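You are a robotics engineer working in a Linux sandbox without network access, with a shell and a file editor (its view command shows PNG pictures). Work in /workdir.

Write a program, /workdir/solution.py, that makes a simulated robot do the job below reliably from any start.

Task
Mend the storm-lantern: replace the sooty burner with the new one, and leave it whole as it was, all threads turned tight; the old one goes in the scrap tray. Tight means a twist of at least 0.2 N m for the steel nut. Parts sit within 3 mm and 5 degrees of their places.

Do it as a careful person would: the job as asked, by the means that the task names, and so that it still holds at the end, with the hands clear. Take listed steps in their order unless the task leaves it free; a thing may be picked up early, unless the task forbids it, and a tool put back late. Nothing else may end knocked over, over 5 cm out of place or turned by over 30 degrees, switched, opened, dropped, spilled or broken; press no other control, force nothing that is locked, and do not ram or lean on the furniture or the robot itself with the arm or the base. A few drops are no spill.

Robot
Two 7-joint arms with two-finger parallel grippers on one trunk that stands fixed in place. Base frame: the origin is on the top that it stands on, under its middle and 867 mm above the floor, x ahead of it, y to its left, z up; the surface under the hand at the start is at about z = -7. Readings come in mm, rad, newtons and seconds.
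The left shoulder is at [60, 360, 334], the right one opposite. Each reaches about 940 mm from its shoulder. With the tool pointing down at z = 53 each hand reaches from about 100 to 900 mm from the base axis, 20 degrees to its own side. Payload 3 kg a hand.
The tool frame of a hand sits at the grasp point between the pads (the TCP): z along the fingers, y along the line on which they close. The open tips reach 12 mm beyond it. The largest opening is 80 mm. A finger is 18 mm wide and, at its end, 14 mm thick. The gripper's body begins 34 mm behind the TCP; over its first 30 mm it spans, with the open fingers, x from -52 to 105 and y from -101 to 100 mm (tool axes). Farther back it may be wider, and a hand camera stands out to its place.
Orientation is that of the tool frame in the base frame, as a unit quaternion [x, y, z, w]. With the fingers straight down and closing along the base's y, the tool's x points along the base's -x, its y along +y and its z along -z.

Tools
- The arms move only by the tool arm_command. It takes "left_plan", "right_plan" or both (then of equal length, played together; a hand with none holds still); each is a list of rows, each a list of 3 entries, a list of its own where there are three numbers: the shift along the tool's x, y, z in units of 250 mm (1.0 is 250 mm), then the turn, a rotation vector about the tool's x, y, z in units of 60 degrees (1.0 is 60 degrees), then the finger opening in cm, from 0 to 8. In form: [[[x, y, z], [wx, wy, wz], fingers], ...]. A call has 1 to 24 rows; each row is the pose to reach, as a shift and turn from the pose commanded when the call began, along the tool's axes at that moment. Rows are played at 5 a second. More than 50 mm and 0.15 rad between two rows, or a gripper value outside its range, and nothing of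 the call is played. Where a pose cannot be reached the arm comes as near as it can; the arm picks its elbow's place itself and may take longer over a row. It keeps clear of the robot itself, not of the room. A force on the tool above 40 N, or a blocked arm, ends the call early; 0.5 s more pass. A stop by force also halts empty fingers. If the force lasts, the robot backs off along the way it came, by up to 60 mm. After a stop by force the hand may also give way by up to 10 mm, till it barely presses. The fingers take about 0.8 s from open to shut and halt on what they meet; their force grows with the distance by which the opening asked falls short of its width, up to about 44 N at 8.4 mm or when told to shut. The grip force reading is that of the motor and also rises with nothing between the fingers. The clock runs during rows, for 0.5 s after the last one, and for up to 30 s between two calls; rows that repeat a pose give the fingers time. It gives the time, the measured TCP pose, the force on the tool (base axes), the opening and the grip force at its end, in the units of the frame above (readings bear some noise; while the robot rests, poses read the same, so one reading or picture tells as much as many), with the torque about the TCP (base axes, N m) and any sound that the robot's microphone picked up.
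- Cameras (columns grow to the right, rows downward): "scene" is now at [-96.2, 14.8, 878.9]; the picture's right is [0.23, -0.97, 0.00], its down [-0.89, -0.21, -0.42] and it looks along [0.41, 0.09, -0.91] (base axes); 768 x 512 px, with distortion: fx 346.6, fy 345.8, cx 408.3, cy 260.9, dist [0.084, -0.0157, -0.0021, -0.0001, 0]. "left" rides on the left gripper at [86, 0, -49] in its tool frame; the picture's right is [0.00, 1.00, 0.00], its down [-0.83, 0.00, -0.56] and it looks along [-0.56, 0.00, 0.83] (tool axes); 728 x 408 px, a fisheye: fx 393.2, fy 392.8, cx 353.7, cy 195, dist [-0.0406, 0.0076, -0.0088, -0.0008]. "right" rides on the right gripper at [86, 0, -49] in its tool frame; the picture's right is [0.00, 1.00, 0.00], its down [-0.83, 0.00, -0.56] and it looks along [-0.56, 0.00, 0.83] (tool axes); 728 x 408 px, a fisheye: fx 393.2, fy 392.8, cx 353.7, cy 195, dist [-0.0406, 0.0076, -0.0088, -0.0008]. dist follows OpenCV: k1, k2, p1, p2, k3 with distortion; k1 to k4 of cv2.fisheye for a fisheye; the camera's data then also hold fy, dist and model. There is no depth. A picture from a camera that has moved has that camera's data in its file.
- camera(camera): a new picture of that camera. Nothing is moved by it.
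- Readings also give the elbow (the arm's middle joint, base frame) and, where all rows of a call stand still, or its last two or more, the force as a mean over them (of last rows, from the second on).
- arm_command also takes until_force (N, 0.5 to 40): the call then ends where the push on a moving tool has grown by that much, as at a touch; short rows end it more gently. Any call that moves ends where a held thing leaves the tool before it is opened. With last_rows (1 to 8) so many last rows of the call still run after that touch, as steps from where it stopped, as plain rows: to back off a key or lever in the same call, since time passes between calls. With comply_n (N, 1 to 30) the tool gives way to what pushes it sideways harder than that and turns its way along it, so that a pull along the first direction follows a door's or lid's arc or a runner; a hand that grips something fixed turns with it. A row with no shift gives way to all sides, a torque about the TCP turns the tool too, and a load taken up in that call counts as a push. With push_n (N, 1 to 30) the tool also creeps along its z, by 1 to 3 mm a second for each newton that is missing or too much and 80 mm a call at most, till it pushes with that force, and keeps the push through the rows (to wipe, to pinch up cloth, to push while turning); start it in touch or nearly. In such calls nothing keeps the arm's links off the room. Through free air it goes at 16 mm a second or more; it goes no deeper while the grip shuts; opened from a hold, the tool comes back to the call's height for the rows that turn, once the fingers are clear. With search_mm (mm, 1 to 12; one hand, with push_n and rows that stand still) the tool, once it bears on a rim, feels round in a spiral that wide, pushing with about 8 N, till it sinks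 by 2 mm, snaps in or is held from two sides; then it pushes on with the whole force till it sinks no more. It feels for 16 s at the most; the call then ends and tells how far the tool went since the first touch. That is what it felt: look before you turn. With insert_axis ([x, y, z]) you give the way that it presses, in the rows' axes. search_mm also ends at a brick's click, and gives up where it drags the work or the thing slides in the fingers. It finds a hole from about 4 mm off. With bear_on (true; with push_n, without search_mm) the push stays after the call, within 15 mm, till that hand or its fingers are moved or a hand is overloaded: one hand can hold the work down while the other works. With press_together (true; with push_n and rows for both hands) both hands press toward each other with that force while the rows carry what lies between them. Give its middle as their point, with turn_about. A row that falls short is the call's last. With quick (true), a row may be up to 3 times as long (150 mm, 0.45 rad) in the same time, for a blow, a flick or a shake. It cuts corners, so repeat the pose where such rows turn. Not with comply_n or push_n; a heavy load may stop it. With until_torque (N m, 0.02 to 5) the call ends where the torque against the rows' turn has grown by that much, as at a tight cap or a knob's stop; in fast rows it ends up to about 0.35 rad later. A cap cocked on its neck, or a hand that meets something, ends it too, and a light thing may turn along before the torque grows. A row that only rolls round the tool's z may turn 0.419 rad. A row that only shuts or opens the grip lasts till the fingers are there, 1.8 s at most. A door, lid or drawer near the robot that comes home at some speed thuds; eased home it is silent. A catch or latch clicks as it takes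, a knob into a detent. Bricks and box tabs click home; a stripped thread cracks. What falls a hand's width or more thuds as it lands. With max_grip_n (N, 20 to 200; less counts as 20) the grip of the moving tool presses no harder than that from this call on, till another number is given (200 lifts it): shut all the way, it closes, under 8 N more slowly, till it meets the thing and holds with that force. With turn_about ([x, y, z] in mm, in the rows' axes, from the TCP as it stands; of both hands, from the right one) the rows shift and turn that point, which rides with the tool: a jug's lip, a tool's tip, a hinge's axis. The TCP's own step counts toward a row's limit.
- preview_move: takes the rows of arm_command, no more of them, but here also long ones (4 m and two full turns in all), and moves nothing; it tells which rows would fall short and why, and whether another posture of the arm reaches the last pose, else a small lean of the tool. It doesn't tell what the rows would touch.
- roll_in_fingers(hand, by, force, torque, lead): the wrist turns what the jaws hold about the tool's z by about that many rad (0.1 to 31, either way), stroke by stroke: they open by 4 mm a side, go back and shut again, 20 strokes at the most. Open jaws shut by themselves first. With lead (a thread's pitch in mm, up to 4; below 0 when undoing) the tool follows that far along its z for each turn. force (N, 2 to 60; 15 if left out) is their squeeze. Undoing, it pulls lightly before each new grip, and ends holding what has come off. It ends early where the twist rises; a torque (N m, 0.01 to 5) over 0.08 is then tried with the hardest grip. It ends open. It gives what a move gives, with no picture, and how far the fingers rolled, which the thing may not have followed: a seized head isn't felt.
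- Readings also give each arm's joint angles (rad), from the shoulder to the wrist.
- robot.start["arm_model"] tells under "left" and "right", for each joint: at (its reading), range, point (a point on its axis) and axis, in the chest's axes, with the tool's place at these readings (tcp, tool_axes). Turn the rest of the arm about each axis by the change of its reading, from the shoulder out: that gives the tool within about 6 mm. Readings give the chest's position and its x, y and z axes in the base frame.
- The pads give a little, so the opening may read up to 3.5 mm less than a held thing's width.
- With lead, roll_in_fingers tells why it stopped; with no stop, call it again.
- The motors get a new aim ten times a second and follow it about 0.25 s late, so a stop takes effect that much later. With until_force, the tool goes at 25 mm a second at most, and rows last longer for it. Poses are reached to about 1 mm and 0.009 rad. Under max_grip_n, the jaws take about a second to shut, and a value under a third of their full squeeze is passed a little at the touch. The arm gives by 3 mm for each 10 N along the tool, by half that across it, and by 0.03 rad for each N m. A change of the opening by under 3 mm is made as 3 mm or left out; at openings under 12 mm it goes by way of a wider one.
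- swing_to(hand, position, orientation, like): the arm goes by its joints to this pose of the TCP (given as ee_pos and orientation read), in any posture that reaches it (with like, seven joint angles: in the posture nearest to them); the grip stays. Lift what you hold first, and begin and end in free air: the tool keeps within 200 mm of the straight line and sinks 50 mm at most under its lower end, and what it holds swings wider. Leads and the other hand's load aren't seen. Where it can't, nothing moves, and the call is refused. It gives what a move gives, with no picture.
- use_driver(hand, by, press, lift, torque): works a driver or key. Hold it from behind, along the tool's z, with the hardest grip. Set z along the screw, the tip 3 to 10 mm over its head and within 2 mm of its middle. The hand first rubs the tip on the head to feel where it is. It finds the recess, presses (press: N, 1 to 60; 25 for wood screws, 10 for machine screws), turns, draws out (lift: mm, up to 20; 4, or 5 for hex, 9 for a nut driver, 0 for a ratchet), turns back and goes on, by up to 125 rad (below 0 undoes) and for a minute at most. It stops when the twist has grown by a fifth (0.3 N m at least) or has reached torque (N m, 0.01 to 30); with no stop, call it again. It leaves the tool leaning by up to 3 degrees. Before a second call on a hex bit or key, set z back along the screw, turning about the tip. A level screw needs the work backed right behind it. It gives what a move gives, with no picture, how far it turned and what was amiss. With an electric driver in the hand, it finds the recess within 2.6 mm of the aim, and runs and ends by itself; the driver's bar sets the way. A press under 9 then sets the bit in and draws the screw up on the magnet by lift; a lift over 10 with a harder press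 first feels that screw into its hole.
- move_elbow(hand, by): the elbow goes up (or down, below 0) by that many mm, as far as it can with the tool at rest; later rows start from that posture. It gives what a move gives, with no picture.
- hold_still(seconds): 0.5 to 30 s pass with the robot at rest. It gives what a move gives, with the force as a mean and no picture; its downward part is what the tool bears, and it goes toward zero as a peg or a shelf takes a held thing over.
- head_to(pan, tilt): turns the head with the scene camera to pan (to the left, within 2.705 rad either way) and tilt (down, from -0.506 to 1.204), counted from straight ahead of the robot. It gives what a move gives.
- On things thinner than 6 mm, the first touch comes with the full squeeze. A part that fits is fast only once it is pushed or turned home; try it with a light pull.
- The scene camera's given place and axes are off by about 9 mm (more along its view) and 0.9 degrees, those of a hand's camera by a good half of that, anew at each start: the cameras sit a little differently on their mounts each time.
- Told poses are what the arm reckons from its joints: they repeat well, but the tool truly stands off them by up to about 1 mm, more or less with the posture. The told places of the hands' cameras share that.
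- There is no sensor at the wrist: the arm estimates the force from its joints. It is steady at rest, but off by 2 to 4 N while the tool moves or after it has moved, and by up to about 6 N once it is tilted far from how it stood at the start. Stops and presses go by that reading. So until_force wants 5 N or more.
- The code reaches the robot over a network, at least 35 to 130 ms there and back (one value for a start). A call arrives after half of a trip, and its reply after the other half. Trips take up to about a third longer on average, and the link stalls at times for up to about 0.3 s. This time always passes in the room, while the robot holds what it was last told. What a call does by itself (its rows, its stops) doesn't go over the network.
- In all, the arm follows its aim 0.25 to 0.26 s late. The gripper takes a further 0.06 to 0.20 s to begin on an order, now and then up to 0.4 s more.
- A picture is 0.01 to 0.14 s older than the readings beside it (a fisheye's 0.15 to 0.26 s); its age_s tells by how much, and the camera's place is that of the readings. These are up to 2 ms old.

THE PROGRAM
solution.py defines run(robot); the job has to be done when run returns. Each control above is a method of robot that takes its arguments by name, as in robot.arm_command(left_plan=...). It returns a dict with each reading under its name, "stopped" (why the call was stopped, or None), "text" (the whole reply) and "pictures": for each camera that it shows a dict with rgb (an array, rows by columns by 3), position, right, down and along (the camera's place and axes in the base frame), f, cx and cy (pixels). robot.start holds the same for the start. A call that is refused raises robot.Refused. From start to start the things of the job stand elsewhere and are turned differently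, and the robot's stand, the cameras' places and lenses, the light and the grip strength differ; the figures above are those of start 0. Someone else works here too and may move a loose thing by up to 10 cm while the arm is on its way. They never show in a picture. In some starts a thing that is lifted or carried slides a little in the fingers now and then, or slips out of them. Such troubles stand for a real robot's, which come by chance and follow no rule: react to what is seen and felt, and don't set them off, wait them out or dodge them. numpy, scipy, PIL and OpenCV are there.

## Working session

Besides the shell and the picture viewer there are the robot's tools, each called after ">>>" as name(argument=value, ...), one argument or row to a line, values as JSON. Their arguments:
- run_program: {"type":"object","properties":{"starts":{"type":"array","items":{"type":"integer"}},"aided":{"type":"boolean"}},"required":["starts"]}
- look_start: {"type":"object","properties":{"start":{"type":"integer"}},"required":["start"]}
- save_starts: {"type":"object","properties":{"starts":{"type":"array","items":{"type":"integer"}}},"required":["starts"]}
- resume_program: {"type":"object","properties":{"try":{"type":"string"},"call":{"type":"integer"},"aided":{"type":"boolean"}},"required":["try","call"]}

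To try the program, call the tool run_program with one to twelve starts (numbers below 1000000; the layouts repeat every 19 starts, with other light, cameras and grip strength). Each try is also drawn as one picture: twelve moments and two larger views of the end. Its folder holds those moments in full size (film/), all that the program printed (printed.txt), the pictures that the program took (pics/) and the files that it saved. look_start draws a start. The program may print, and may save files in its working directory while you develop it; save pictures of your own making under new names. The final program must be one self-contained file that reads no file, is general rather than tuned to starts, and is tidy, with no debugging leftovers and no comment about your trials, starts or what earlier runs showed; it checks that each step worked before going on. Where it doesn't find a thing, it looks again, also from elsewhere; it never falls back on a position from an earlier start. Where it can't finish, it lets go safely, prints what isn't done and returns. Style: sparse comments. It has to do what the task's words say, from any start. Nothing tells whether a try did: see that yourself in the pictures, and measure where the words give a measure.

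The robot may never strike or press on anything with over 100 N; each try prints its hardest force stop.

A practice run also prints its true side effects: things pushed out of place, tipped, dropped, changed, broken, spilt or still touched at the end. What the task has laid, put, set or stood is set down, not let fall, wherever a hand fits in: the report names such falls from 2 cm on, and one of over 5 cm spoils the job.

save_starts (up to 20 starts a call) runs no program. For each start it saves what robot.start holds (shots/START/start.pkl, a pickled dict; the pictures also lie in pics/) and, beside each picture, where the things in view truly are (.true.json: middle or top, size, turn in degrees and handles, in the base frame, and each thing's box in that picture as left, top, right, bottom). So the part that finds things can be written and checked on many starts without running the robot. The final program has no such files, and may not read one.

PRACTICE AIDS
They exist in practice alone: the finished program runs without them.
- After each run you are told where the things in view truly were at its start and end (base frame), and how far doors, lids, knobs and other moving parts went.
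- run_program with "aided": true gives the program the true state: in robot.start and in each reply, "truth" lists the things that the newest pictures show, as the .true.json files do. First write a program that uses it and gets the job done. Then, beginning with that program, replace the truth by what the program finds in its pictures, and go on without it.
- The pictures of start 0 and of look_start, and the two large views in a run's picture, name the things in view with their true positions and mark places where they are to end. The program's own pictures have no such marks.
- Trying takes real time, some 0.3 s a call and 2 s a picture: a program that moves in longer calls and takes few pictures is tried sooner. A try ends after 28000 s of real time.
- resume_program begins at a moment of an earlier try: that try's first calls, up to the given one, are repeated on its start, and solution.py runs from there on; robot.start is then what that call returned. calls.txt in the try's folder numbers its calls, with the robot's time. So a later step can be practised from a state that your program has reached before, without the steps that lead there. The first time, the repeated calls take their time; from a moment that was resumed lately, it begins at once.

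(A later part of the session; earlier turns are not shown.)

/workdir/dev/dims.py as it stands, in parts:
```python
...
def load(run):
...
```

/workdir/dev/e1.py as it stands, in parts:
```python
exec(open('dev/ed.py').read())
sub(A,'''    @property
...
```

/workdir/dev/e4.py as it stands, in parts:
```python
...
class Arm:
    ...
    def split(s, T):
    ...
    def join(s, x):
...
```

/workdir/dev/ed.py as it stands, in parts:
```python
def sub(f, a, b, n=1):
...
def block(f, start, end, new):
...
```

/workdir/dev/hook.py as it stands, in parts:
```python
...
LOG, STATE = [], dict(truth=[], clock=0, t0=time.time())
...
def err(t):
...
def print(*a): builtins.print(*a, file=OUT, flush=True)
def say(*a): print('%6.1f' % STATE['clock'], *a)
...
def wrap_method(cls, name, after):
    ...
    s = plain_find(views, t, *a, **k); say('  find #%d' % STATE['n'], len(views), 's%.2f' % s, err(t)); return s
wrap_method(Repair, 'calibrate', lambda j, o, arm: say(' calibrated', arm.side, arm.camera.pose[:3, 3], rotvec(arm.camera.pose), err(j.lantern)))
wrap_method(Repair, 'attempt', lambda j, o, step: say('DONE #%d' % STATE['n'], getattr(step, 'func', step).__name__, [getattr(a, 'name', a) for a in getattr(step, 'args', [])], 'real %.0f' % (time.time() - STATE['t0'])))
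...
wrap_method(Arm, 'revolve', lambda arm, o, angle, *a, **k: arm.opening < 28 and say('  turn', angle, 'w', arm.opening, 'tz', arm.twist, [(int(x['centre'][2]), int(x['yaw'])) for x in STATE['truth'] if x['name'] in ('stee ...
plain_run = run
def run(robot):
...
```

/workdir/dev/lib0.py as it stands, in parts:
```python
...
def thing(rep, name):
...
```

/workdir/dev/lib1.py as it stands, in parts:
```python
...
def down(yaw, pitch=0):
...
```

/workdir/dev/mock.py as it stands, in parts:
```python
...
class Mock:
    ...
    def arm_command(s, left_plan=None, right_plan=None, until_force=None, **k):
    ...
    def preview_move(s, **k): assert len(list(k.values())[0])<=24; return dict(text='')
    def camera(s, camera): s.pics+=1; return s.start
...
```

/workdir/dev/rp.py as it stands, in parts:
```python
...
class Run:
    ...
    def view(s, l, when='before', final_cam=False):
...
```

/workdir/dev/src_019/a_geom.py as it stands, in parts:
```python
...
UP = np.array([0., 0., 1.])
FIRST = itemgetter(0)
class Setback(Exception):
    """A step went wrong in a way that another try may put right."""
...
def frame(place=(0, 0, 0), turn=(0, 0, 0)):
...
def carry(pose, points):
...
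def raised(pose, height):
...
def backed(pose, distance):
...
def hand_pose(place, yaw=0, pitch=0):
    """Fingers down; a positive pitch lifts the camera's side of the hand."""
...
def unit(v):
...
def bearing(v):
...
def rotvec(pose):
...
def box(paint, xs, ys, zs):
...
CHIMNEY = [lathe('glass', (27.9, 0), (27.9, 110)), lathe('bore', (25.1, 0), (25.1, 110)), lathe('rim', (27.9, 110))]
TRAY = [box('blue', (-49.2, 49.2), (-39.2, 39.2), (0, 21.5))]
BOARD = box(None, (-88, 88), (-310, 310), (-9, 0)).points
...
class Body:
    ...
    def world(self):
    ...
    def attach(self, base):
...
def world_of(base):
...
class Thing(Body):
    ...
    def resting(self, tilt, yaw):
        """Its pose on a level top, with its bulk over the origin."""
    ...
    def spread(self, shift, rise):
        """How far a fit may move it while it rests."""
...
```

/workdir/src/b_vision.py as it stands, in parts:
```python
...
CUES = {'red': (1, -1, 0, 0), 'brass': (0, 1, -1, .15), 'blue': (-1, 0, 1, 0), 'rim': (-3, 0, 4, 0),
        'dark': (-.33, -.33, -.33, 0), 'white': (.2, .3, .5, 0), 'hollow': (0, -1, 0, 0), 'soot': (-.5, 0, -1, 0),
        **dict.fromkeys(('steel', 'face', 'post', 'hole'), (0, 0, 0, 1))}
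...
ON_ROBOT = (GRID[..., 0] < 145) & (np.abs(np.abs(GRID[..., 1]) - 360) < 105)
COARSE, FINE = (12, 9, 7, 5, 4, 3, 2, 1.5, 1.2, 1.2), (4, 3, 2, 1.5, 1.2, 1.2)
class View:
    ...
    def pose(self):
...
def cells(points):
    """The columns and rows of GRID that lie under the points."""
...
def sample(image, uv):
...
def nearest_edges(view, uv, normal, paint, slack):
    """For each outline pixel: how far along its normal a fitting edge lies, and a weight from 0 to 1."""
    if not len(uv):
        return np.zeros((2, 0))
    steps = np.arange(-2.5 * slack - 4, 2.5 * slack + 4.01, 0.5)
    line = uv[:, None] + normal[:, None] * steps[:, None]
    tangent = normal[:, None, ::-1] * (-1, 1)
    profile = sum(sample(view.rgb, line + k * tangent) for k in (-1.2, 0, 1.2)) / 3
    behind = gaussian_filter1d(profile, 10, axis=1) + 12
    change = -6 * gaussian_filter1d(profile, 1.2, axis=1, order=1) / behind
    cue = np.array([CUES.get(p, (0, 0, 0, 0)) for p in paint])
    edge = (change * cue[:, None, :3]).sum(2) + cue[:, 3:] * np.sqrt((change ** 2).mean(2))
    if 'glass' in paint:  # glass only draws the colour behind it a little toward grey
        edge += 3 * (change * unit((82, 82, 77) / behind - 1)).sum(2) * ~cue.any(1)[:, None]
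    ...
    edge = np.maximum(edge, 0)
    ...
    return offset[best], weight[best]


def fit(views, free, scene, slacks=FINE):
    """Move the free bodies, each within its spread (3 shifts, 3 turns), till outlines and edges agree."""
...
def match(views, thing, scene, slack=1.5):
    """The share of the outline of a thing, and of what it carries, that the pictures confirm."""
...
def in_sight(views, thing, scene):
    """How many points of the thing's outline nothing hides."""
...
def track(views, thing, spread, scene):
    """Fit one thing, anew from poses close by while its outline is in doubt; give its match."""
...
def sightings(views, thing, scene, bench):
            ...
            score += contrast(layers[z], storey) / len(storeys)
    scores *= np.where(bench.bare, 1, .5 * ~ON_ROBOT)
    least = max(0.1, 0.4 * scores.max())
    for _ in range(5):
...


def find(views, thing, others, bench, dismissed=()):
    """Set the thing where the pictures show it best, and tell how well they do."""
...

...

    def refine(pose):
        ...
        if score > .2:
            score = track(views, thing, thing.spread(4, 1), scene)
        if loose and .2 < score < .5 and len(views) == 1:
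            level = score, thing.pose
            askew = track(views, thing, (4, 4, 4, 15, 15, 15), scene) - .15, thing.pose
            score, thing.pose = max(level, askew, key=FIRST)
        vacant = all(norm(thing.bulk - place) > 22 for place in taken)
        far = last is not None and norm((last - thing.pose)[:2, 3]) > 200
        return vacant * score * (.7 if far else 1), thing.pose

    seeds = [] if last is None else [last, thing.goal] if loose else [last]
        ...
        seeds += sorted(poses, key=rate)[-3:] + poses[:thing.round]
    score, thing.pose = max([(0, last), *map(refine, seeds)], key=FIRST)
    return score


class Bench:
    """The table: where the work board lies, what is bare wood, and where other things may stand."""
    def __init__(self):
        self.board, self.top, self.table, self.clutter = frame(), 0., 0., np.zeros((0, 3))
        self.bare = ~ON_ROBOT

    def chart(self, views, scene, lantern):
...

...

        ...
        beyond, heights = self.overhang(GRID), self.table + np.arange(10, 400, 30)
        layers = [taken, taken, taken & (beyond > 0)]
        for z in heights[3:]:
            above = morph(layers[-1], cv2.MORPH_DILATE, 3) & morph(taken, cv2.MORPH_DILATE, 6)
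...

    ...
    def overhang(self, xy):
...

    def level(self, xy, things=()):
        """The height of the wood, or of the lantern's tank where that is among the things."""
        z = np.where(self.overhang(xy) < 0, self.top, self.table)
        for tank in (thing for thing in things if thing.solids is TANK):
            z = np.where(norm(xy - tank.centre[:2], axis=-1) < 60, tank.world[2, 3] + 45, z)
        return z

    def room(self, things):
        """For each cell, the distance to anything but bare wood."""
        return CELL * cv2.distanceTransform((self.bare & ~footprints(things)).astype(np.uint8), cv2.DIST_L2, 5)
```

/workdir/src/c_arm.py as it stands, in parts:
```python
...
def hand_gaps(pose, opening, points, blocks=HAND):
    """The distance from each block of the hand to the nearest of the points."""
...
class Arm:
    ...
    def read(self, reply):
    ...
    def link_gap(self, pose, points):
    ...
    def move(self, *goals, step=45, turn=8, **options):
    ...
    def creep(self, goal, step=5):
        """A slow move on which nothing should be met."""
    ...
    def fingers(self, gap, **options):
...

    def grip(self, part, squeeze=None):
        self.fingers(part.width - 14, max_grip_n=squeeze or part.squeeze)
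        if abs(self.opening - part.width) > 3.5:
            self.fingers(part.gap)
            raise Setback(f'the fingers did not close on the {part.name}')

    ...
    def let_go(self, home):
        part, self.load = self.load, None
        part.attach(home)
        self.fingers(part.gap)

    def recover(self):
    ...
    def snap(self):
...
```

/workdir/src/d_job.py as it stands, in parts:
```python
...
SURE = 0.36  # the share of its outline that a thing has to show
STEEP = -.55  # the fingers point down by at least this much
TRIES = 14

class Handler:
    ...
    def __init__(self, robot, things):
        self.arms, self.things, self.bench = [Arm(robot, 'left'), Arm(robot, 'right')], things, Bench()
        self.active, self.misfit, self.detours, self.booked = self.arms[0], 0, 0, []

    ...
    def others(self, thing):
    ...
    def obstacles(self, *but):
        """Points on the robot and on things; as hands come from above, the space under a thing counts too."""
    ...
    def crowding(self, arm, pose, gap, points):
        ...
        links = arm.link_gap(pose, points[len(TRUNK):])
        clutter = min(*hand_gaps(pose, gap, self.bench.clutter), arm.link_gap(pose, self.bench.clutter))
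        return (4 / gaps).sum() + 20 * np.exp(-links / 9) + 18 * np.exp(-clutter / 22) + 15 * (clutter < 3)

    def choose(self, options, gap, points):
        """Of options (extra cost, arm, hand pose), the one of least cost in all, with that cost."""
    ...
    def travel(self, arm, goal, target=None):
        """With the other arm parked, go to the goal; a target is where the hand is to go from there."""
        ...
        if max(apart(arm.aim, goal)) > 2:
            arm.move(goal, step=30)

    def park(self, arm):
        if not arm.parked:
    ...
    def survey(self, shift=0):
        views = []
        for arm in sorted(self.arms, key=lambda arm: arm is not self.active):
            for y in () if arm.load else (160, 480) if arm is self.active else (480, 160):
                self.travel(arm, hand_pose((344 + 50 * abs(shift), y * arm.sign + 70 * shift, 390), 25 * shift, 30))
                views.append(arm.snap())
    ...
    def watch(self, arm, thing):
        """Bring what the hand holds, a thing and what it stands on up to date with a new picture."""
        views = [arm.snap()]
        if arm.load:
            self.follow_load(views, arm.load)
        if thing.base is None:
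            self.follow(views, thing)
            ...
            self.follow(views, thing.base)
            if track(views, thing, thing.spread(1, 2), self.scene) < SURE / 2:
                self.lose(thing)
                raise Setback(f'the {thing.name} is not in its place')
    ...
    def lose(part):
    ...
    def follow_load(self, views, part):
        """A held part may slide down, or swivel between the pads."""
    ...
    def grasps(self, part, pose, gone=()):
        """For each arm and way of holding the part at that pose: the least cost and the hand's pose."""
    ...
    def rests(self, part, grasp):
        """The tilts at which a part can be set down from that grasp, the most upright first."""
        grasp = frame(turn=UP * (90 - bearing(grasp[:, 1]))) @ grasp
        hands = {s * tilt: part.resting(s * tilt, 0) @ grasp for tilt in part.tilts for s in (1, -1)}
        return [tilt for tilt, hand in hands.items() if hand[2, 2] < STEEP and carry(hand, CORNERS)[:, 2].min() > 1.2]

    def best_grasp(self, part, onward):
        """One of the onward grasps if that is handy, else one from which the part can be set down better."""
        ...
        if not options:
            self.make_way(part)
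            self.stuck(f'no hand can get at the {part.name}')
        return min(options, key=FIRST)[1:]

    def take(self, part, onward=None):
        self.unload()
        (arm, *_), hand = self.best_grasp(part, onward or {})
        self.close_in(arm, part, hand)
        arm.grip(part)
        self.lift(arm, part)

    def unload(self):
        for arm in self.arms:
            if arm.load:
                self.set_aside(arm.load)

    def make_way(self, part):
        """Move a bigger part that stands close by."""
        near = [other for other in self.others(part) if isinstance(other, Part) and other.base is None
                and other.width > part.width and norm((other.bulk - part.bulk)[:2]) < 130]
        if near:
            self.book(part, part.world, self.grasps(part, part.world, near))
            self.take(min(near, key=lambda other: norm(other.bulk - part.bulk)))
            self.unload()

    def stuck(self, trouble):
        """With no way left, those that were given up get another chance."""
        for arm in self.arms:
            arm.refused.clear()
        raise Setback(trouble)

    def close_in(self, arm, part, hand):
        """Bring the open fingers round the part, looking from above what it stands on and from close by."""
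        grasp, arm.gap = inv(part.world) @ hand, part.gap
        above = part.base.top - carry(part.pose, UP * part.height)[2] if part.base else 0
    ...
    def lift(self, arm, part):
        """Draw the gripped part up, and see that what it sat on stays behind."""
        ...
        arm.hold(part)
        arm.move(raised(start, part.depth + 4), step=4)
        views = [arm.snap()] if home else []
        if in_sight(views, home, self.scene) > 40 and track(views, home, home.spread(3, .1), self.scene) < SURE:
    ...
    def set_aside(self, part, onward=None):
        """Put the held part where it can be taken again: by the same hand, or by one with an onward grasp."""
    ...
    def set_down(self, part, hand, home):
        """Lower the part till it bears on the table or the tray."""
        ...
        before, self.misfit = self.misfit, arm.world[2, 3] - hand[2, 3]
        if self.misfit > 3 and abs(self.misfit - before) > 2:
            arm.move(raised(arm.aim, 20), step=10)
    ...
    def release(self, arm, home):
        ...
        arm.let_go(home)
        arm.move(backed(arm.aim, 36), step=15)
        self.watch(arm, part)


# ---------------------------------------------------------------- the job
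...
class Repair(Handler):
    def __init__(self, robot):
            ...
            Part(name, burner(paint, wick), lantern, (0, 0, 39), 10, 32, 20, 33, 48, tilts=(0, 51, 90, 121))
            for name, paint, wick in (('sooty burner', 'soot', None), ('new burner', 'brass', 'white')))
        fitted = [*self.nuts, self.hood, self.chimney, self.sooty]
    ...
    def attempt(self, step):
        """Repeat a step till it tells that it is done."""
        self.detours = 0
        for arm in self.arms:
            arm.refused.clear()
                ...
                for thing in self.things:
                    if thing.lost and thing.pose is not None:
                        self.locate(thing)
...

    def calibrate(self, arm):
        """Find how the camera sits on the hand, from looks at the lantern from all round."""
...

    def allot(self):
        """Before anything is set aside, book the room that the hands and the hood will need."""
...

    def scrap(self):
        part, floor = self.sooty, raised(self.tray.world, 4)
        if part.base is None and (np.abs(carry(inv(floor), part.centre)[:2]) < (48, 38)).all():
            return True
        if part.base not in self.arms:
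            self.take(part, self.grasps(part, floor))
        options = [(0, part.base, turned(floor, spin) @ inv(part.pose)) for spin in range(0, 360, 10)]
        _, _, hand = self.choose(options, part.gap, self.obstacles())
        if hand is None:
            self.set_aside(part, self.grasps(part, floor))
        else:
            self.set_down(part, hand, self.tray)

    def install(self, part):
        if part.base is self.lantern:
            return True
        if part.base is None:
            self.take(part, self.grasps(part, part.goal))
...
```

View /workdir/v/a.png

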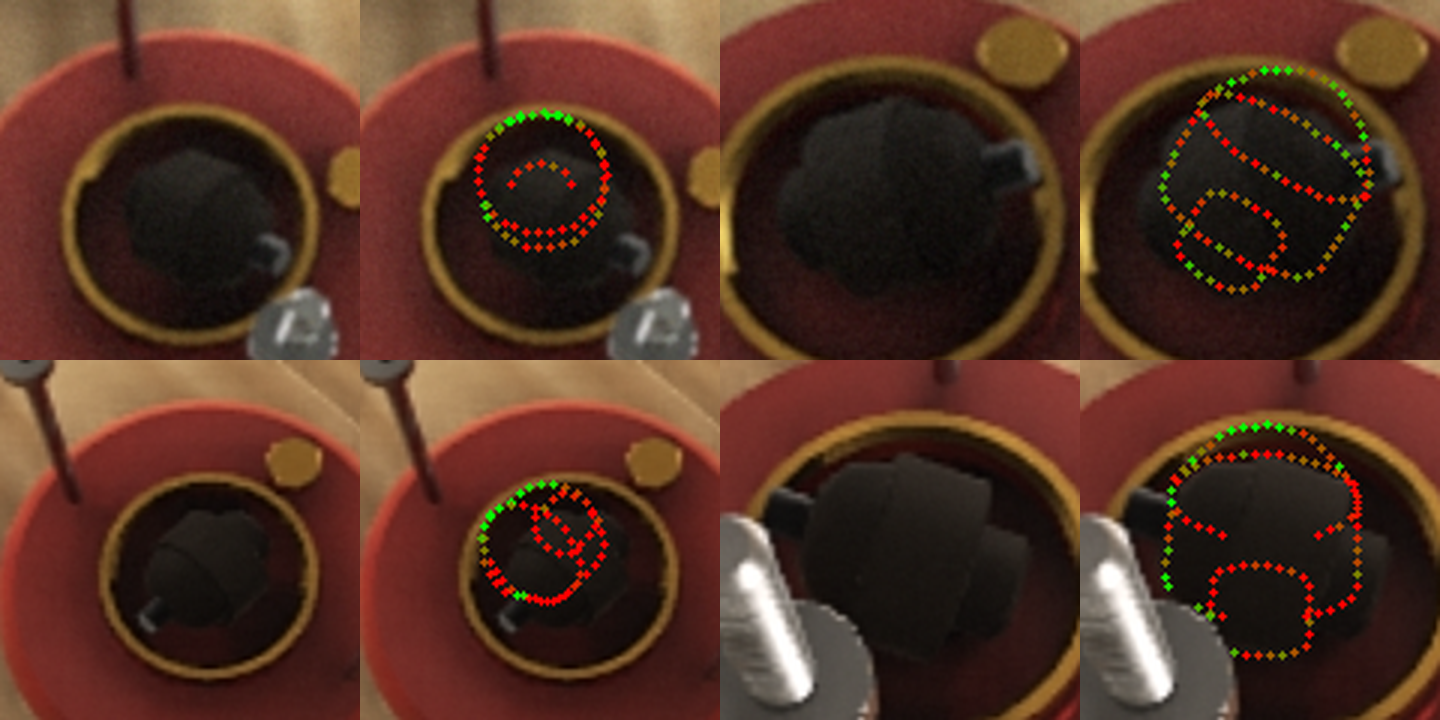

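```bash
cd /workdir && cat > dev/t23.py <<'EOF'
exec(open('dev/rp.py').read())
import re,collections
cases=[]
for d in sorted(glob.glob('runs/020_start*')+glob.glob('runs/019_start*')):
    r=Run(d[5:]); txt=open(d+'/log.txt').read()
    for n in re.findall(r'watch #(\d+) [^\n]*sooty',txt):
        v=r.view(int(n),'after'); t=r.job.sooty
        tr=[x for x in v.l['truth'] if x['name']=='sooty burner']
        if not tr or norm(carry(t.world,UP*23)-tr[0]['centre'])>7: continue
        kind='seated' if t.base is r.job.lantern else 'held' if t.base else 'tray' if norm((t.world-r.job.tray.world)[:2,3])<40 else 'table'
        cases.append((kind,r,int(n),np.array(tr[0]['centre'])))
for cue in eval(sys.argv[1]):
    CUES['soot']=cue; res=collections.defaultdict(list)
    for kind,r,n,c in cases:
        v=r.view(n,'after'); t=r.job.sooty; j=r.job
        if kind=='seated': t.pose=t.seat
        s=track([v],t,t.spread(1,.1) if kind=='seated' else t.spread(3,2),j.scene)
        e=norm((carry(t.world,UP*23)-c)); p=t.pose
        t.pose=inv(world_of(t.base))@frame((0,-120 if t.world[1,3]>v.pose[1,3] else 120,0))@t.world; t2=t.pose
        n0=in_sight([v],t,j.scene); fit([v],{t:t.spread(3,2)},j.scene); s0=match([v],t,j.scene) if n0>40 else np.nan
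        res[kind].append((s,e,s0))
    print(cue,' | '.join('%s(%d) s %.2f min %.2f e %.1f max %.1f null %.2f'%(k,len(x),*np.r_[np.array(x)[:,0].mean(),np.array(x)[:,0].min(),np.array(x)[:,1].mean(),np.array(x)[:,1].max(),np.nanmean(np.array(x)[:,2])]) for k,x in res.items()))
    out=[]
    for name,ns in (('020_start52',(347,379)),('020_start66',(351,378)),('020_start53',(509,528))):
        r=Run(name)
        for n in ns:
            v=r.view(n); t=r.job.sooty; s=find([v],t,r.job.others(t),r.job.bench); x=[x for x in v.l['truth'] if x['name']=='sooty burner'][0]
            out.append('s%.2f e%.0f t%.0f/%d'%(s,norm(carry(t.world,UP*23)-x['centre']),t.tilt,x.get('tilt',0)))
    print('    ',out)
EOF
timeout 570 python3 dev/t23.py "[(-.5,0,-1,0),(-2,2,-1,0),(-1.5,1.2,-.6,0),(-1.5,1.5,-1,0),(-1.2,.8,-.3,0)]" 2>&1 | grep -v Warn | tail -14 | cut -c1-260
```

```text
(-0.5, 0, -1, 0) seated(46) s 0.45 min 0.31 e 0.9 max 2.0 null 0.11 | held(21) s 0.69 min 0.63 e 0.9 max 1.8 null 0.14 | tray(19) s 0.59 min 0.46 e 1.5 max 3.0 null 0.07 | table(2) s 0.71 min 0.58 e 1.1 max 1.8 null 0.03
     ['s0.33 e17 t0/67', 's0.42 e6 t51/67', 's0.34 e12 t51/76', 's0.40 e7 t91/76', 's0.37 e406 t49/22', 's0.45 e1381 t49/23']
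(-2, 2, -1, 0) seated(46) s 0.65 min 0.56 e 0.8 max 1.9 null 0.08 | held(21) s 0.65 min 0.55 e 0.9 max 2.0 null 0.10 | tray(19) s 0.42 min 0.30 e 1.9 max 3.9 null 0.04 | table(2) s 0.71 min 0.60 e 1.0 max 1.4 null 0.01
     ['s0.42 e7 t0/67', 's0.53 e8 t52/67', 's0.49 e7 t51/76', 's0.45 e7 t121/76', 's0.29 e409 t49/22', 's0.40 e1386 t90/23']
(-1.5, 1.2, -0.6, 0) seated(46) s 0.60 min 0.50 e 0.8 max 1.9 null 0.07 | held(21) s 0.64 min 0.53 e 0.9 max 1.9 null 0.08 | tray(19) s 0.40 min 0.28 e 1.9 max 4.0 null 0.03 | table(2) s 0.70 min 0.58 e 0.9 max 1.4 null 0.00
     ['s0.37 e8 t121/67', 's0.46 e8 t52/67', 's0.42 e7 t121/76', 's0.44 e9 t52/76', 's0.29 e410 t0/22', 's0.40 e1386 t90/23']
(-1.5, 1.5, -1, 0) seated(46) s 0.59 min 0.50 e 0.8 max 1.9 null 0.07 | held(21) s 0.65 min 0.56 e 0.9 max 1.9 null 0.10 | tray(19) s 0.46 min 0.34 e 1.7 max 3.2 null 0.04 | table(2) s 0.70 min 0.57 e 1.0 max 1.4 null 0.01
     ['s0.41 e19 t0/67', 's0.47 e8 t52/67', 's0.45 e7 t121/76', 's0.43 e7 t121/76', 's0.32 e409 t49/22', 's0.41 e1386 t90/23']
(-1.2, 0.8, -0.3, 0) seated(46) s 0.55 min 0.46 e 0.8 max 1.9 null 0.05 | held(21) s 0.61 min 0.50 e 0.9 max 1.9 null 0.05 | tray(19) s 0.33 min 0.20 e 2.1 max 5.6 null 0.02 | table(2) s 0.68 min 0.56 e 0.9 max 1.3 null 0.00
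     ['s0.33 e16 t0/67', 's0.42 e8 t52/67', 's0.36 e9 t51/76', 's0.38 e9 t52/76', 's0.27 e411 t0/22', 's0.41 e1381 t90/23']
```

```bash
cd /workdir && cp -r src dev/src_020 && cat dev/ed.py && python3 - <<'EOF'
exec(open('dev/ed.py').read())
sub(B,"'soot': (-.5, 0, -1, 0),","'soot': (-2, 2, -1, 0),")
sub(B,"""    if 'glass' in paint:  # glass only""","""    if 'soot' in paint:  # in front of the blue tray
        edge = np.maximum(edge, change @ (1, 0, -1.5))
    if 'glass' in paint:  # glass only""")
sub(B,"""        if loose and .2 < score < .5 and len(views) == 1:
            level = score, thing.pose
            askew = track(views, thing, (4, 4, 4, 15, 15, 15), scene) - .15, thing.pose
            score, thing.pose = max(level, askew, key=FIRST)
""","")
sub(B,"""    score, thing.pose = max([(0, last), *map(refine, seeds)], key=FIRST)
    return score
""","""    score, thing.pose = max([(0, last), *map(refine, seeds)], key=FIRST)
    if loose and .2 < score < .6 and len(views) == 1:
        score, thing.pose = max((score, thing.pose), *askew(views, thing, scene), key=FIRST)
    return score
""")
sub(B,"""def find(views, thing,""","""def askew(views, thing, scene):
    \"\"\"Scores and poses for a part that may lean on something; they count less than a level one.\"\"\"
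    poses, centred = [thing.pose], frame(-thing.solids[0].middle)
    if thing.round and thing.paint != 'glass':
        poses += [frame(thing.bulk, UP * yaw) @ frame(turn=(0, tilt, 0)) @ centred
                  for tilt in (30, 70, 110, 150) for yaw in range(0, 360, 45)]
    for thing.pose in poses:
        fit(views, {thing: (5, 5, 2, 20, 20, 20)}, scene, COARSE)
        yield match(views, thing, scene) - .1, thing.pose


def find(views, thing,""")
sub(D,"('sooty burner', 'soot', None)","('sooty burner', 'soot', 'soot')")
EOF
timeout 570 python3 dev/t23.py "[(-2,2,-1,0)]" 2>&1 | grep -v Warn | tail -14 | cut -c1-260; time python3 dev/t22.py >/dev/null
```

```text
def sub(f, a, b, n=1):
    s=open('src/'+f).read(); assert s.count(a)>=1,(f,a); assert n==0 or s.count(a)==n,(f,a,s.count(a)); open('src/'+f,'w').write(s.replace(a,b))
def block(f, start, end, new):
    s=open('src/'+f).read(); i=s.index(start); j=s.index(end,i+1) if end else len(s); open('src/'+f,'w').write(s[:i]+new+s[j:])
A,B,C,D='a_geom.py','b_vision.py','c_arm.py','d_job.py'
(-2, 2, -1, 0) seated(46) s 0.65 min 0.56 e 0.8 max 1.9 null 0.09 | held(21) s 0.69 min 0.63 e 0.9 max 1.9 null 0.15 | tray(19) s 0.61 min 0.49 e 1.0 max 1.8 null 0.10 | table(2) s 0.71 min 0.62 e 1.6 max 2.5 null 0.01
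     ['s0.46 e8 t121/67', 's0.49 e6 t0/67', 's0.49 e9 t51/76', 's0.43 e8 t51/76', 's0.40 e428 t125/22', 's0.42 e1386 t122/23']
real	0m13.956s
user	0m14.103s
sys	0m0.045s
```

View /workdir/v/a.png

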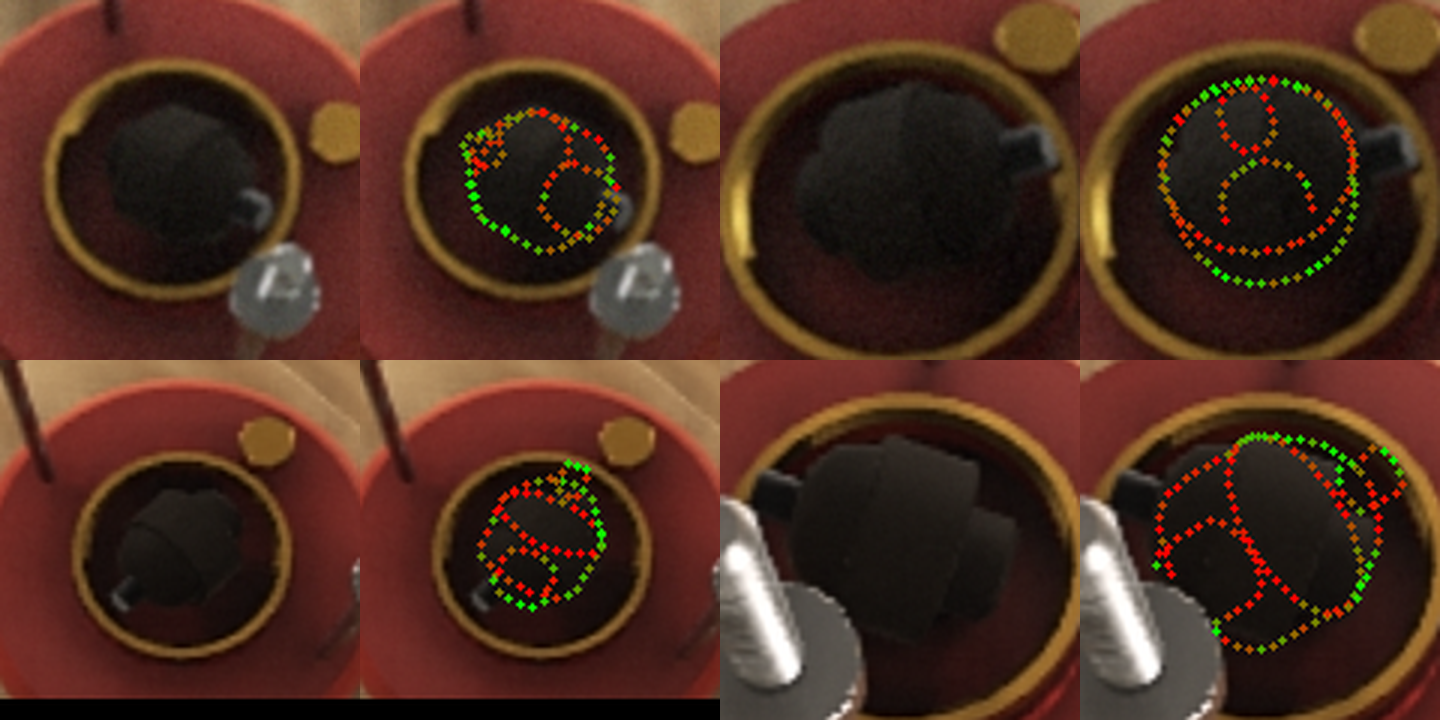

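```bash
cd /workdir && sed -n 84,98p runs/020_start65/calls.txt | cut -c1-150; cat > solution.py <<'EOF'
import numpy as np
from scipy.spatial.transform import Rotation as R
def run(robot):
    r=robot.start
    M=R.from_quat(r['left_orientation']).as_matrix()
    def show(r): print(np.round(r['left_ee_pos']),r['left_joint angles'],r['stopped'],[l[:150] for l in r['text'].split('\n') if 'allow' in l or 'leant' in l or 'reach' in l])
    show(r)
    up=M.T@[0,0,1.]
    for name,rows in (('up',[up*3.5*k for k in (1,2,3,4)]),('back',[up*3+np.array([0,0,-6.*k]) for k in range(1,7)]),('none',[up*0])):
        print(name,robot.preview_move(left_plan=[[(p/250).tolist(),[0,0,0],1.9] for p in rows])['text'][:300].replace('\n',' '))
    show(robot.arm_command(left_plan=[[((up*2*k+np.array([0,0,-6.*k]))/250).tolist(),[0,0,0],1.9] for k in range(1,7)]))
    for _ in range(4): show(robot.arm_command(left_plan=[[(up*25*k/250).tolist(),[0,0,0],1.9] for k in range(1,3)]))
EOF
```

```text
84 172.1 s arm_command
85 173.1 s swing_to
86 177.8 s arm_command
87 178.9 s arm_command
88 180.4 s swing_to
89 180.5 s preview_move
90 183.1 s arm_command
91 183.2 s camera
92 184.4 s arm_command
93 186.4 s arm_command
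94 188.1 s arm_command
95 190.4 s arm_command
96 200.5 s arm_command
97 202.7 s arm_command
98 203.7 s arm_command
```

>>> resume_program(
  try="020_start65",
  call=94,
)

```text
start 65: the program ran to its end; ended at 194 s after 8 calls; force stops 0; side effects: pl burner is still touched; picture: runs/021_start65/film.png
truly, at the start (base frame, mm): red lantern tank middle [276.0, 38.0, 93.0], turned -91.0 degrees; new burner middle [171.0, 290.0, 23.0], turned 152.0 degrees; glass chimney middle [276.0, 38.0, 104.0], turned -91.0 degrees; red lantern hood middle [276.0, 38.0, 173.0], turned -91.0 degrees; steel nut middle [276.0, 93.0, 173.0], turned -91.0 degrees; steel nut middle [275.0, -17.0, 173.0], turned -91.0 degrees; sooty burner middle [276.0, 38.0, 62.0], turned -91.0 degrees; scrap top [331.0, -131.0, 4.0], turned -83.0 degrees; nut cracker lever middle [645.0, 214.0, 197.0], turned to -75.0 degrees (shut -75.0, open 4.0); soda maker head middle [735.0, -108.0, 317.0], turned to 80.0 degrees (shut 0.0, open 80.0); filter top middle [747.0, -328.0, 341.0], turned -83.0 degrees; filter tap middle [608.0, -345.0, 178.0], turned to 0.0 degrees (shut 0.0, open 90.0); gas button middle [790.0, -101.0, 325.0], slid to -0.0 (shut 0.0, open 5.0); pressing cup middle [628.0, 484.0, 193.0], slid to 82.0 (shut 0.0, open 82.0); filter crock middle [724.0, -331.0, 211.0], turned -83.0 degrees; mug middle [464.0, -268.0, 37.0], turned -63.0 degrees
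truly, at the end (base frame, mm): red lantern tank middle [276.0, 38.0, 93.0], turned -91.0 degrees; new burner middle [198.0, 284.0, 259.0], turned 152.0 degrees; glass chimney middle [276.0, 38.0, 104.0], turned -91.0 degrees; red lantern hood middle [276.0, 38.0, 173.0], turned -91.0 degrees; steel nut middle [276.0, 93.0, 173.0], turned -91.0 degrees; steel nut middle [275.0, -17.0, 173.0], turned -91.0 degrees; sooty burner middle [276.0, 38.0, 62.0], turned -91.0 degrees; scrap top [331.0, -131.0, 4.0], turned -83.0 degrees; burner stand middle [278.0, 310.0, 7.0], turned -83.0 degrees; lantern work board middle [267.0, 108.0, -5.0], turned -83.0 degrees; orange half middle [369.0, 513.0, 22.0], turned -83.0 degrees; orange half middle [439.0, 483.0, 22.0], turned -83.0 degrees; round serving board middle [413.0, 518.0, -3.0], turned -83.0 degrees; orange half middle [430.0, 558.0, 22.0], turned -83.0 degrees
truly, parts that move: nut cracker lever turns from -75 (shut) to 4 (open) degrees: -75 at the start, -75 to -75 on the way, -75 at the end; soda maker head turns from 0 (shut) to 80 (open) degrees: 80 at the start, 80 to 80 on the way, 80 at the end; filter tap turns from 0 (shut) to 90 (open) degrees: 0 at the start, 0 to 0 on the way, 0 at the end; gas button slides from 0 (shut) to 5 (open) mm: -0 at the start, -0 to -0 on the way, -0 at the end; pressing cup slides from 0 (shut) to 82 (open) mm: 82 at the start, 82 to 82 on the way, 82 at the end; wind-up lamp switch turns from -11 (shut) to 11 (open) degrees: -11 at the start, -11 to -11 on the way, -11 at the end; lamp crank turns from 0 (shut) to 360 (open) degrees: -0 at the start, -0 to -0 on the way, -0 at the end
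[171. 291.  20.] [0.464, 0.312, -0.04, 2.902, 0.243, 0.805, -0.042] None ["left joints allow a turn about the tool's z of: [0.0, -0.524]"]
up every row is in reach
back every row is in reach
none every row is in reach
[198. 285.  56.] [0.459, 0.178, -0.072, 2.868, 0.176, 0.967, 0.002] None ["left joints allow a turn about the tool's z of: [3.665, -2.094]"]
[197. 285. 105.] [0.45, -0.037, -0.082, 2.902, 0.131, 1.145, 0.047] None ["left joints allow a turn about the tool's z of: [3.665, -1.92]"]
[197. 284. 155.] [0.438, -0.236, -0.08, 2.906, 0.105, 1.337, 0.084] None ["left joints allow a turn about the tool's z of: [3.84, -1.92]"]
[197. 284. 206.] [0.456, -0.403, -0.106, 2.878, 0.086, 1.527, 0.122] None ["left joints allow a turn about the tool's z of: [4.538, -2.094]"]
[197. 284. 256.] [0.447, -0.529, -0.098, 2.822, 0.084, 1.707, 0.145] None ["left joints allow a turn about the tool's z of: [4.538, -2.618]"]
```

```bash
cd /workdir && python3 - <<'EOF'
exec(open('dev/ed.py').read())
sub(A,"TRAY = [box('blue', (-49.2, 49.2), (-39.2, 39.2), (0, 21.5))]",
"""TRAY = [box('blue', (-48, 48), (-38, 38), (1, 4)),
        *[box('blue', (46.5 * s, 49.2 * s), (-39.2, 39.2), (0, 21.5)) for s in (1, -1)],
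        *[box('blue', (-49.2, 49.2), (36.5 * s, 39.2 * s), (0, 21.5)) for s in (1, -1)]]""")
block(B,"    def level(self","    def room(self",'''    def level(self, xy, things=()):
        """The height of the wood, or of one of the things where a part can come to lie on it."""
        z = np.where(self.overhang(xy) < 0, self.top, self.table)
        for pose, deck in ((thing.world, solid) for thing in things if not thing.round for solid in thing.solids[:2]):
            off = (xy - carry(pose, deck.middle)[:2]) @ pose[:2, :2] / np.ptp(deck.points, axis=0)[:2]
            z = np.where(norm(off, 4, axis=-1) < .5, np.maximum(z, carry(pose, deck.points)[:, 2].max()), z)
        return z

''')
sub(B,"    scores *= np.where(bench.bare, 1, .5 * ~ON_ROBOT)\n","    scores *= bench.likely ** 2\n")
sub(B,"        self.bare = ~ON_ROBOT\n","        self.bare, self.likely = ~ON_ROBOT, 1. * ~ON_ROBOT\n")
sub(B,"""        layers = [taken, taken, taken & (beyond > 0)]
""","""        self.likely = np.where(self.bare & (beyond < 150), 1, .7) * ~ON_ROBOT
        layers = [taken, taken, taken & (beyond > 0)]
""")
sub(B,"""        return vacant * score * (.7 if far else 1), thing.pose
""","""        likely = sample(bench.likely, cells(thing.bulk)[None, None]).item()
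        return vacant * score * min(likely, .7 if far else 1), thing.pose
""")
sub(B,"""    if loose and .2 < score < .6 and len(views) == 1:
        score, thing.pose = max((score, thing.pose), *askew(views, thing, scene), key=FIRST)
""","""    if loose and .2 < score < .6 and len(views) == 1:
        score, thing.pose = max((score, thing.pose), *map(weigh, askew(views, thing, scene)), key=FIRST)
""")
sub(B,"""            score = track(views, thing, thing.spread(4, 1), scene)
        vacant""","""            score = track(views, thing, thing.spread(4, 1), scene)
        return weigh(score)

    def weigh(score):
        vacant""")
sub(B,"""    \"\"\"Scores and poses for a part that may lean on something; they count less than a level one.\"\"\"""","""    \"\"\"Try a part in poses in which it leans on something; these score less than level ones.\"\"\"""")
sub(B,"        yield match(views, thing, scene) - .1, thing.pose\n","        yield match(views, thing, scene) - .12\n")

sub(C,"""        if abs(self.opening - part.width) > 3.5:
            self.fingers(part.gap)
""","""        if not -3.5 < self.opening - part.width < (16 if part.lost else 3.5):
            self.fingers(gap)
""")
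sub(C,"""    def grip(self, part, squeeze=None):
""","""    def grip(self, part, squeeze=None):
        gap = self.gap
""")
sub(C,"""        part.attach(home)
        self.fingers(part.gap)
""","""        part.attach(home)
        self.fingers(float(np.clip(self.opening + 8, part.gap, 80)))
""")

sub(D,"TRIES = 14","TRIES = 20")
sub(D,"self.active, self.misfit, self.detours, self.booked = self.arms[0], 0, 0, []","self.active, self.booked = self.arms[0], []\n        self.misfit = self.detours = self.fumbles = 0")
sub(D,"""        clutter = min(*hand_gaps(pose, gap, self.bench.clutter), arm.link_gap(pose, self.bench.clutter))
""","""        clutter = min(*hand_gaps(pose, gap, self.bench.clutter), arm.link_gap(pose, self.bench.clutter))
        if clutter < 3 and self.bench.overhang(pose[:2, 3]) > 150:
            return np.inf
""")
sub(D,"""            arm.move(goal, step=30)

    def park""","""            arm.move(goal, step=30 if hand_gaps(goal, arm.gap, self.bench.clutter).min() > 8 else 8)

    def park""")
sub(D,"""        if arm.load:
            self.follow_load(views, arm.load)
""","""        if arm.load and not arm.load.lost:
            self.follow_load(views, arm.load)
""")
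sub(D,"""            if track(views, thing, thing.spread(1, 2), self.scene) < SURE / 2:
""","""            if not isinstance(thing, Nut):
                thing.pose = frame((*thing.pose[:2, 3], thing.seat[2, 3]))
            if track(views, thing, thing.spread(1, 2 if isinstance(thing, Nut) else .1), self.scene) < SURE / 2:
""")
sub(D,"""        hands = {s * tilt: part.resting(s * tilt, 0) @ grasp for tilt in part.tilts for s in (1, -1)}
""","""        tilts = (90,) if part.lost else part.tilts
        hands = {s * tilt: part.resting(s * tilt, 0) @ grasp for tilt in tilts for s in (1, -1)}
""")
block(D,"    def take(self","    def unload(self",'''    def take(self, part, onward=None):
        self.unload()
        self.fumbles += 1
        if self.fumbles > 2 and self.fumbles % 2 and part.width < 40:
            arm = self.fish(part)
        else:
            (arm, *_), hand = self.best_grasp(part, onward or {})
            self.close_in(arm, part, hand)
        arm.grip(part)
        self.lift(arm, part)
        self.fumbles = 0

    def fish(self, part):
        """Bring the fingers round the bulk of a small part, however it lies; it counts as lost till it is put down."""
        place, gap = part.bulk, part.gap + 8
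        hands = [hand_pose(place, yaw, pitch) for yaw in range(0, 360, 10) for pitch in (0, 20, -20, 40)]
        options = [(2 * rise + 6 * abs(hand[:3, 1] @ part.world[:3, 2]), arm, raised(hand, rise))
                   for arm, hand, rise in product(self.arms, hands, range(0, 16, 2))]
        _, arm, hand = self.choose(options, gap, self.obstacles(part))
        self.lose(part)
        if arm is None:
            self.stuck(f'no hand can get at the {part.name}')
        arm.gap = gap
        self.travel(arm, backed(hand, 45), hand)
        arm.creep(hand)
        arm.refused.append(hand)
        part.pose = frame(place - UP * part.radius) @ part.resting(90, bearing(hand[:3, 1]) + 90)
        return arm

''')
sub(D,"""            self.make_way(part)
            self.stuck(""","""            self.make_way(part)
            part.lost = part.base is None and self.fumbles == 2
            self.stuck(""")
sub(D,"""        arm.move(raised(start, part.depth + 4), step=4)
        views""","""        arm.move(raised(start, part.depth + 4) if home else raised(backed(start, 24), 8), step=4 if home else 8)
        views""")
sub(D,"if self.misfit > 3 and abs(self.misfit - before) > 2:","if self.misfit > 3 and abs(self.misfit - before) > 2 and not part.lost:")
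sub(D,"""        arm.move(backed(arm.aim, 36), step=15)
        self.watch(arm, part)
""","""        arm.move(backed(arm.aim, 36), step=15)
        if not part.lost:
            self.watch(arm, part)
""")
sub(D,"        self.detours = 0\n        for arm","        self.detours = self.fumbles = 0\n        for arm")
sub(D,"if thing.lost and thing.pose is not None:","if thing.lost and thing.pose is not None and thing.base not in self.arms:")
sub(D,"""        for arm in sorted(self.arms, key=lambda arm: arm is not self.active):
            self.calibrate(arm)
""","""        self.calibrate()
""")
block(D,"    def calibrate(self","    def allot(self",'''    def calibrate(self):
        """Find how the cameras sit on the hands, from looks at the lantern from all round."""
        views, free, mounts = [], {self.lantern: (9, 9, 9, .01, .01, 9)}, {}
        for arm in sorted(self.arms, key=lambda arm: arm is not self.active):
            own = list(self.circle(arm, self.lantern.centre))
            views += own
            free[arm.camera], mounts[arm.camera] = (4, 4, 4, .6, .6, .6), arm.camera.pose
            for slacks in ((18, 14) + COARSE, COARSE):
                fit(views, free, self.scene, slacks)
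            if len(own) < 2 or min(match([view], self.lantern, self.scene) for view in views) < SURE:
                for camera, camera.pose in mounts.items():
                    self.lantern.lost = True
                raise Setback('the looks at the lantern do not agree')

    def circle(self, arm, target):
        away, middle = unit((target - arm.shoulder) * (1, 1, 0)), bearing(target - arm.shoulder) - 45 * arm.sign
        for turn, pitch in ((0, 25), (-60, 0), (-120, 0), (60, 0), (120, 0)):
            options = [(abs(slant - pitch) / 5 + abs(out) / 60 + rise / 50, arm,
                        backed(hand_pose(target + out * away, middle + turn, slant), 90 + rise))
                       for slant in (0, 25) for out in (0, 50, -50, 100) for rise in (0, 50)]
            _, _, pose = self.choose(options, 80, self.obstacles())
            if pose is not None:
                with suppress(Setback):
                    self.travel(arm, pose)
                    yield arm.snap()

''')
sub(D,"""                for camera, camera.pose in mounts.items():
                    self.lantern.lost = True
""","""                for camera, mount in mounts.items():
                    camera.pose = mount
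                self.lantern.lost = True
""")
block(D,"    def scrap(self","    def install(self",'''    def scrap(self):
        part, floor = self.sooty, raised(self.tray.world, 4)
        if part.base is None and (np.abs(carry(inv(floor), part.bulk)) < (42, 32, 32)).all():
            return True
        poses = [floor @ part.resting(90, yaw) for yaw in (90, 270) if part.tilt > 25] + [floor]
        onward = {key: grasp for pose in poses for key, grasp in self.grasps(part, pose).items()}
        if part.base not in self.arms:
            self.take(part, onward)
        options = [(abs(tilt) / 5, part.base, floor @ part.resting(tilt, yaw) @ inv(part.pose))
                   for tilt in self.rests(part, inv(part.pose)) for yaw in range(0, 360, 10)]
        _, _, hand = self.choose(options, part.gap + 4, self.obstacles())
        if hand is None:
            self.set_aside(part, onward)
        else:
            self.set_down(part, hand, self.tray)

''')
sub(D,"""        if hand is None:
            self.set_aside(part, self.grasps(part, seat))""","""        if hand is None or part.lost:
            self.set_aside(part, self.grasps(part, seat))""")
s=open('dev/hook.py').read()
s=s.replace("lambda j, o, arm: say(' calibrated', arm.side, arm.camera.pose[:3, 3], rotvec(arm.camera.pose), err(j.lantern))","lambda j, o: say(' calibrated', *[x for arm in j.arms for x in (arm.camera.pose[:3, 3], rotvec(arm.camera.pose))], err(j.lantern))")
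s=s.replace("plain_run = run","wrap_method(Handler, 'fish', lambda j, o, part: say(' FISH #%d' % STATE['n'], err(part)))\nplain_run = run")
open('dev/hook.py','w').write(s)
EOF
cat dev/mock.py dev/mk.sh | head -120
```

```text
import pickle, sys, json, glob, time
exec(''.join(open('src/'+f).read() for f in ('a_geom.py','b_vision.py','c_arm.py','d_job.py')))
np.set_printoptions(precision=0, suppress=True, linewidth=200)
class Mock:
    class Refused(Exception): pass
    def __init__(s, n):
        s.start=pickle.load(open(f'shots/{n}/start.pkl','rb')); s.rep=dict(s.start); s.t=0; s.calls=0; s.pics=0
        s.T={}
        for f in glob.glob(f'shots/{n}/pics/*.true.json'):
            d=json.load(open(f)); d=d if isinstance(d,list) else d.get('things',d)
            for t in d: s.T[t['name']]=t
    def arm_command(s, left_plan=None, right_plan=None, until_force=None, **k):
        side='left' if left_plan else 'right'; rows=left_plan or right_plan; s.calls+=1; s.t+=.6+.2*len(rows)
        P=frame(s.rep[side+'_ee_pos'],Rotation.from_quat(s.rep[side+'_orientation']).as_rotvec(degrees=True)); Q=P
        for r in rows:
            N=P@frame(np.array(r[0])*250,np.array(r[1])*60); d,a=apart(Q,N); rv=rotvec(inv(Q)@N)
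            assert d<=50 and (a<8.59 or a<24 and norm(rv[:2])<.05),(d,a,rv); Q=N
        if until_force==7 and abs(P[2,3]-Q[2,3]-40)<.1: Q=raised(Q,16)
        s.rep[side+'_ee_pos']=Q[:3,3]; s.rep[side+'_orientation']=Rotation.from_matrix(Q[:3,:3]).as_quat()
        g=round(rows[-1][2]*10); s.rep[side+'_grip_width']=g+14 if g in (12,51,41,19) else g
        s.rep['stopped']='as much as was asked' if until_force==7 else None; s.rep['text']=''
        s.rep[side+'_ft_torque']=[0,0,.4*(g==12 and rows[-1][1][2]>.05)]
        return s.rep
    def preview_move(s, **k): assert len(list(k.values())[0])<=24; return dict(text='')
    def camera(s, camera): s.pics+=1; return s.start
    def hold_still(s, **k): return s.rep
    def swing_to(s, hand, position, orientation, like): s.rep[hand+'_ee_pos']=position; s.rep[hand+'_orientation']=orientation; s.rep[hand+'_joint angles']=like; return s.rep
    def move_elbow(s, **k): return s.rep
def fit(*a,**k): pass
def match(*a,**k): return 1
def find(views, thing, *a, **k):
    if thing.pose is None:
        if thing.name=='scrap tray': t=M.T['scrap']; thing.pose=frame(np.array(t.get('top',t.get('centre')))-UP*4,UP*t['yaw'])
        else:
            t,h=(M.T['red lantern tank'],92.7) if thing.name=='lantern' else (M.T['new burner'],23)
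            thing.pose=frame(t['centre'],UP*t['yaw'])@frame(turn=(0,t['tilt'],0))@frame(-UP*h)
    return 1
def track(*a,**k): return 1
def chart(s, views, scene, lantern):
    import os
    if os.path.exists(f'dev/bench_{n}.pkl'):
        b=pickle.load(open(f'dev/bench_{n}.pkl','rb')); vars(s).update(b if isinstance(b,dict) else vars(b)); return
    s.top=lantern.world[2,3]; s.table=s.top-9; s.board=frame(lantern.world[:3,3]); s.bare=~ON_ROBOT&(GRID[...,0]<500)
Bench.chart=chart
og,ol=Arm.grip,Arm.let_go
def tell(a,w,p):
    pitch=np.degrees(np.arcsin(a.aim[2,0])); m='%s%s:%s%s p%.0f'%(a.side[0],w,p.name[:4],a.aim[:2,3],pitch)+(' t%.0f'%p.tilt if p.tilt>3 else '')
    if out and out[-1][0]==m: out[-1][1]+=1
    else: out.append([m,1])
Arm.grip=lambda a,p,*x:(tell(a,'+',p),og(a,p,*x))[1]; Arm.let_go=lambda a,h:(tell(a,'-',a.load),ol(a,h))[1]
import os
if os.environ.get('FAST'):
    THREAD_=THREAD
    def fast_unscrew(j,nut):
        if nut.base is j.lantern: nut.turns=0; nut.wind(0)
        return ou(j,nut)
    ou,ord_=Repair.unscrew,Repair.run_down; Repair.unscrew=fast_unscrew
    def fast_run(j,nut):
        if nut.base is j.lantern: nut.turns=5.5; nut.wind(0)
        return ord_(j,nut)
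    Repair.run_down=fast_run
if os.environ.get('DBG'):
    ogr=Handler.grasps
    def gr(j,part,pose):
        f=ogr(j,part,pose)
        if part.name.startswith(os.environ['DBG']): print('  grasps',pose[:3,3],' '.join('%s%d/%d:%.0f'%(k[0].side[0],k[1],k[2],v[0]) for k,v in sorted(f.items(),key=lambda kv:kv[1][0])[:12]))
        return f
    Handler.grasps=gr; TRIES=4
if os.environ.get('SPOT'):
    osa=Handler.set_aside
    def sa(j,part,onward=None):
        if part.name.startswith(os.environ['SPOT']):
            arm,points,best=part.base,j.obstacles(),{}
            for cost,pose in j.spare_places(part,0):
                h=pose@inv(part.pose); e=j.effort(arm,h)
                if e==np.inf: continue
                c=[cost,e,j.crowding(arm,h,part.gap,points),sum(60/(1+hand_gaps(*hand,carry(pose,part.cloud)).min()) for hand in j.booked)]
                k=tuple(pose[:2,3].round())
                if sum(c)<best.get(k,[1e9])[0]: best[k]=[sum(c),*c,hand_gaps(h,part.gap,j.bench.clutter).min(),arm.link_gap(h,j.bench.clutter),arm.link_gap(h,points[len(TRUNK):]),j.bench.overhang(pose[:2,3])]
            for k,v in sorted(best.items(),key=lambda kv:kv[1][0])[:14]: print(np.array(k),np.array(v))
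            raise SystemExit
        return osa(j,part,onward)
    Handler.set_aside=sa
for n in map(int,sys.argv[1:]):
    M=Mock(n); out=[]; t0=time.time()
    try: run(M)
    finally: print(n,'cpu %.0f robot %.0f calls %d pics %d'%(time.time()-t0,M.t,M.calls,M.pics),' '.join(m.replace(' p0','').replace(' p-0','').replace('.','')+('x%d'%c if c>1 else '') for m,c in out))
#!/bin/bash
cd /workdir; rm -f /tmp/mock_*; export OMP_NUM_THREADS=1 OPENBLAS_NUM_THREADS=1
printf '%s\n' "$@" | xargs -P2 -I{} sh -c 'FAST=1 python3 dev/mock.py {} > /tmp/mock_{}.txt 2>&1'
for n in "$@"; do tail -n 4 /tmp/mock_$n.txt | sed 's/\[ */[/g; s/  */ /g; s/[lr]+:[a-z ]*\[[-0-9 ]*\] //g' | cut -c1-700; done
```

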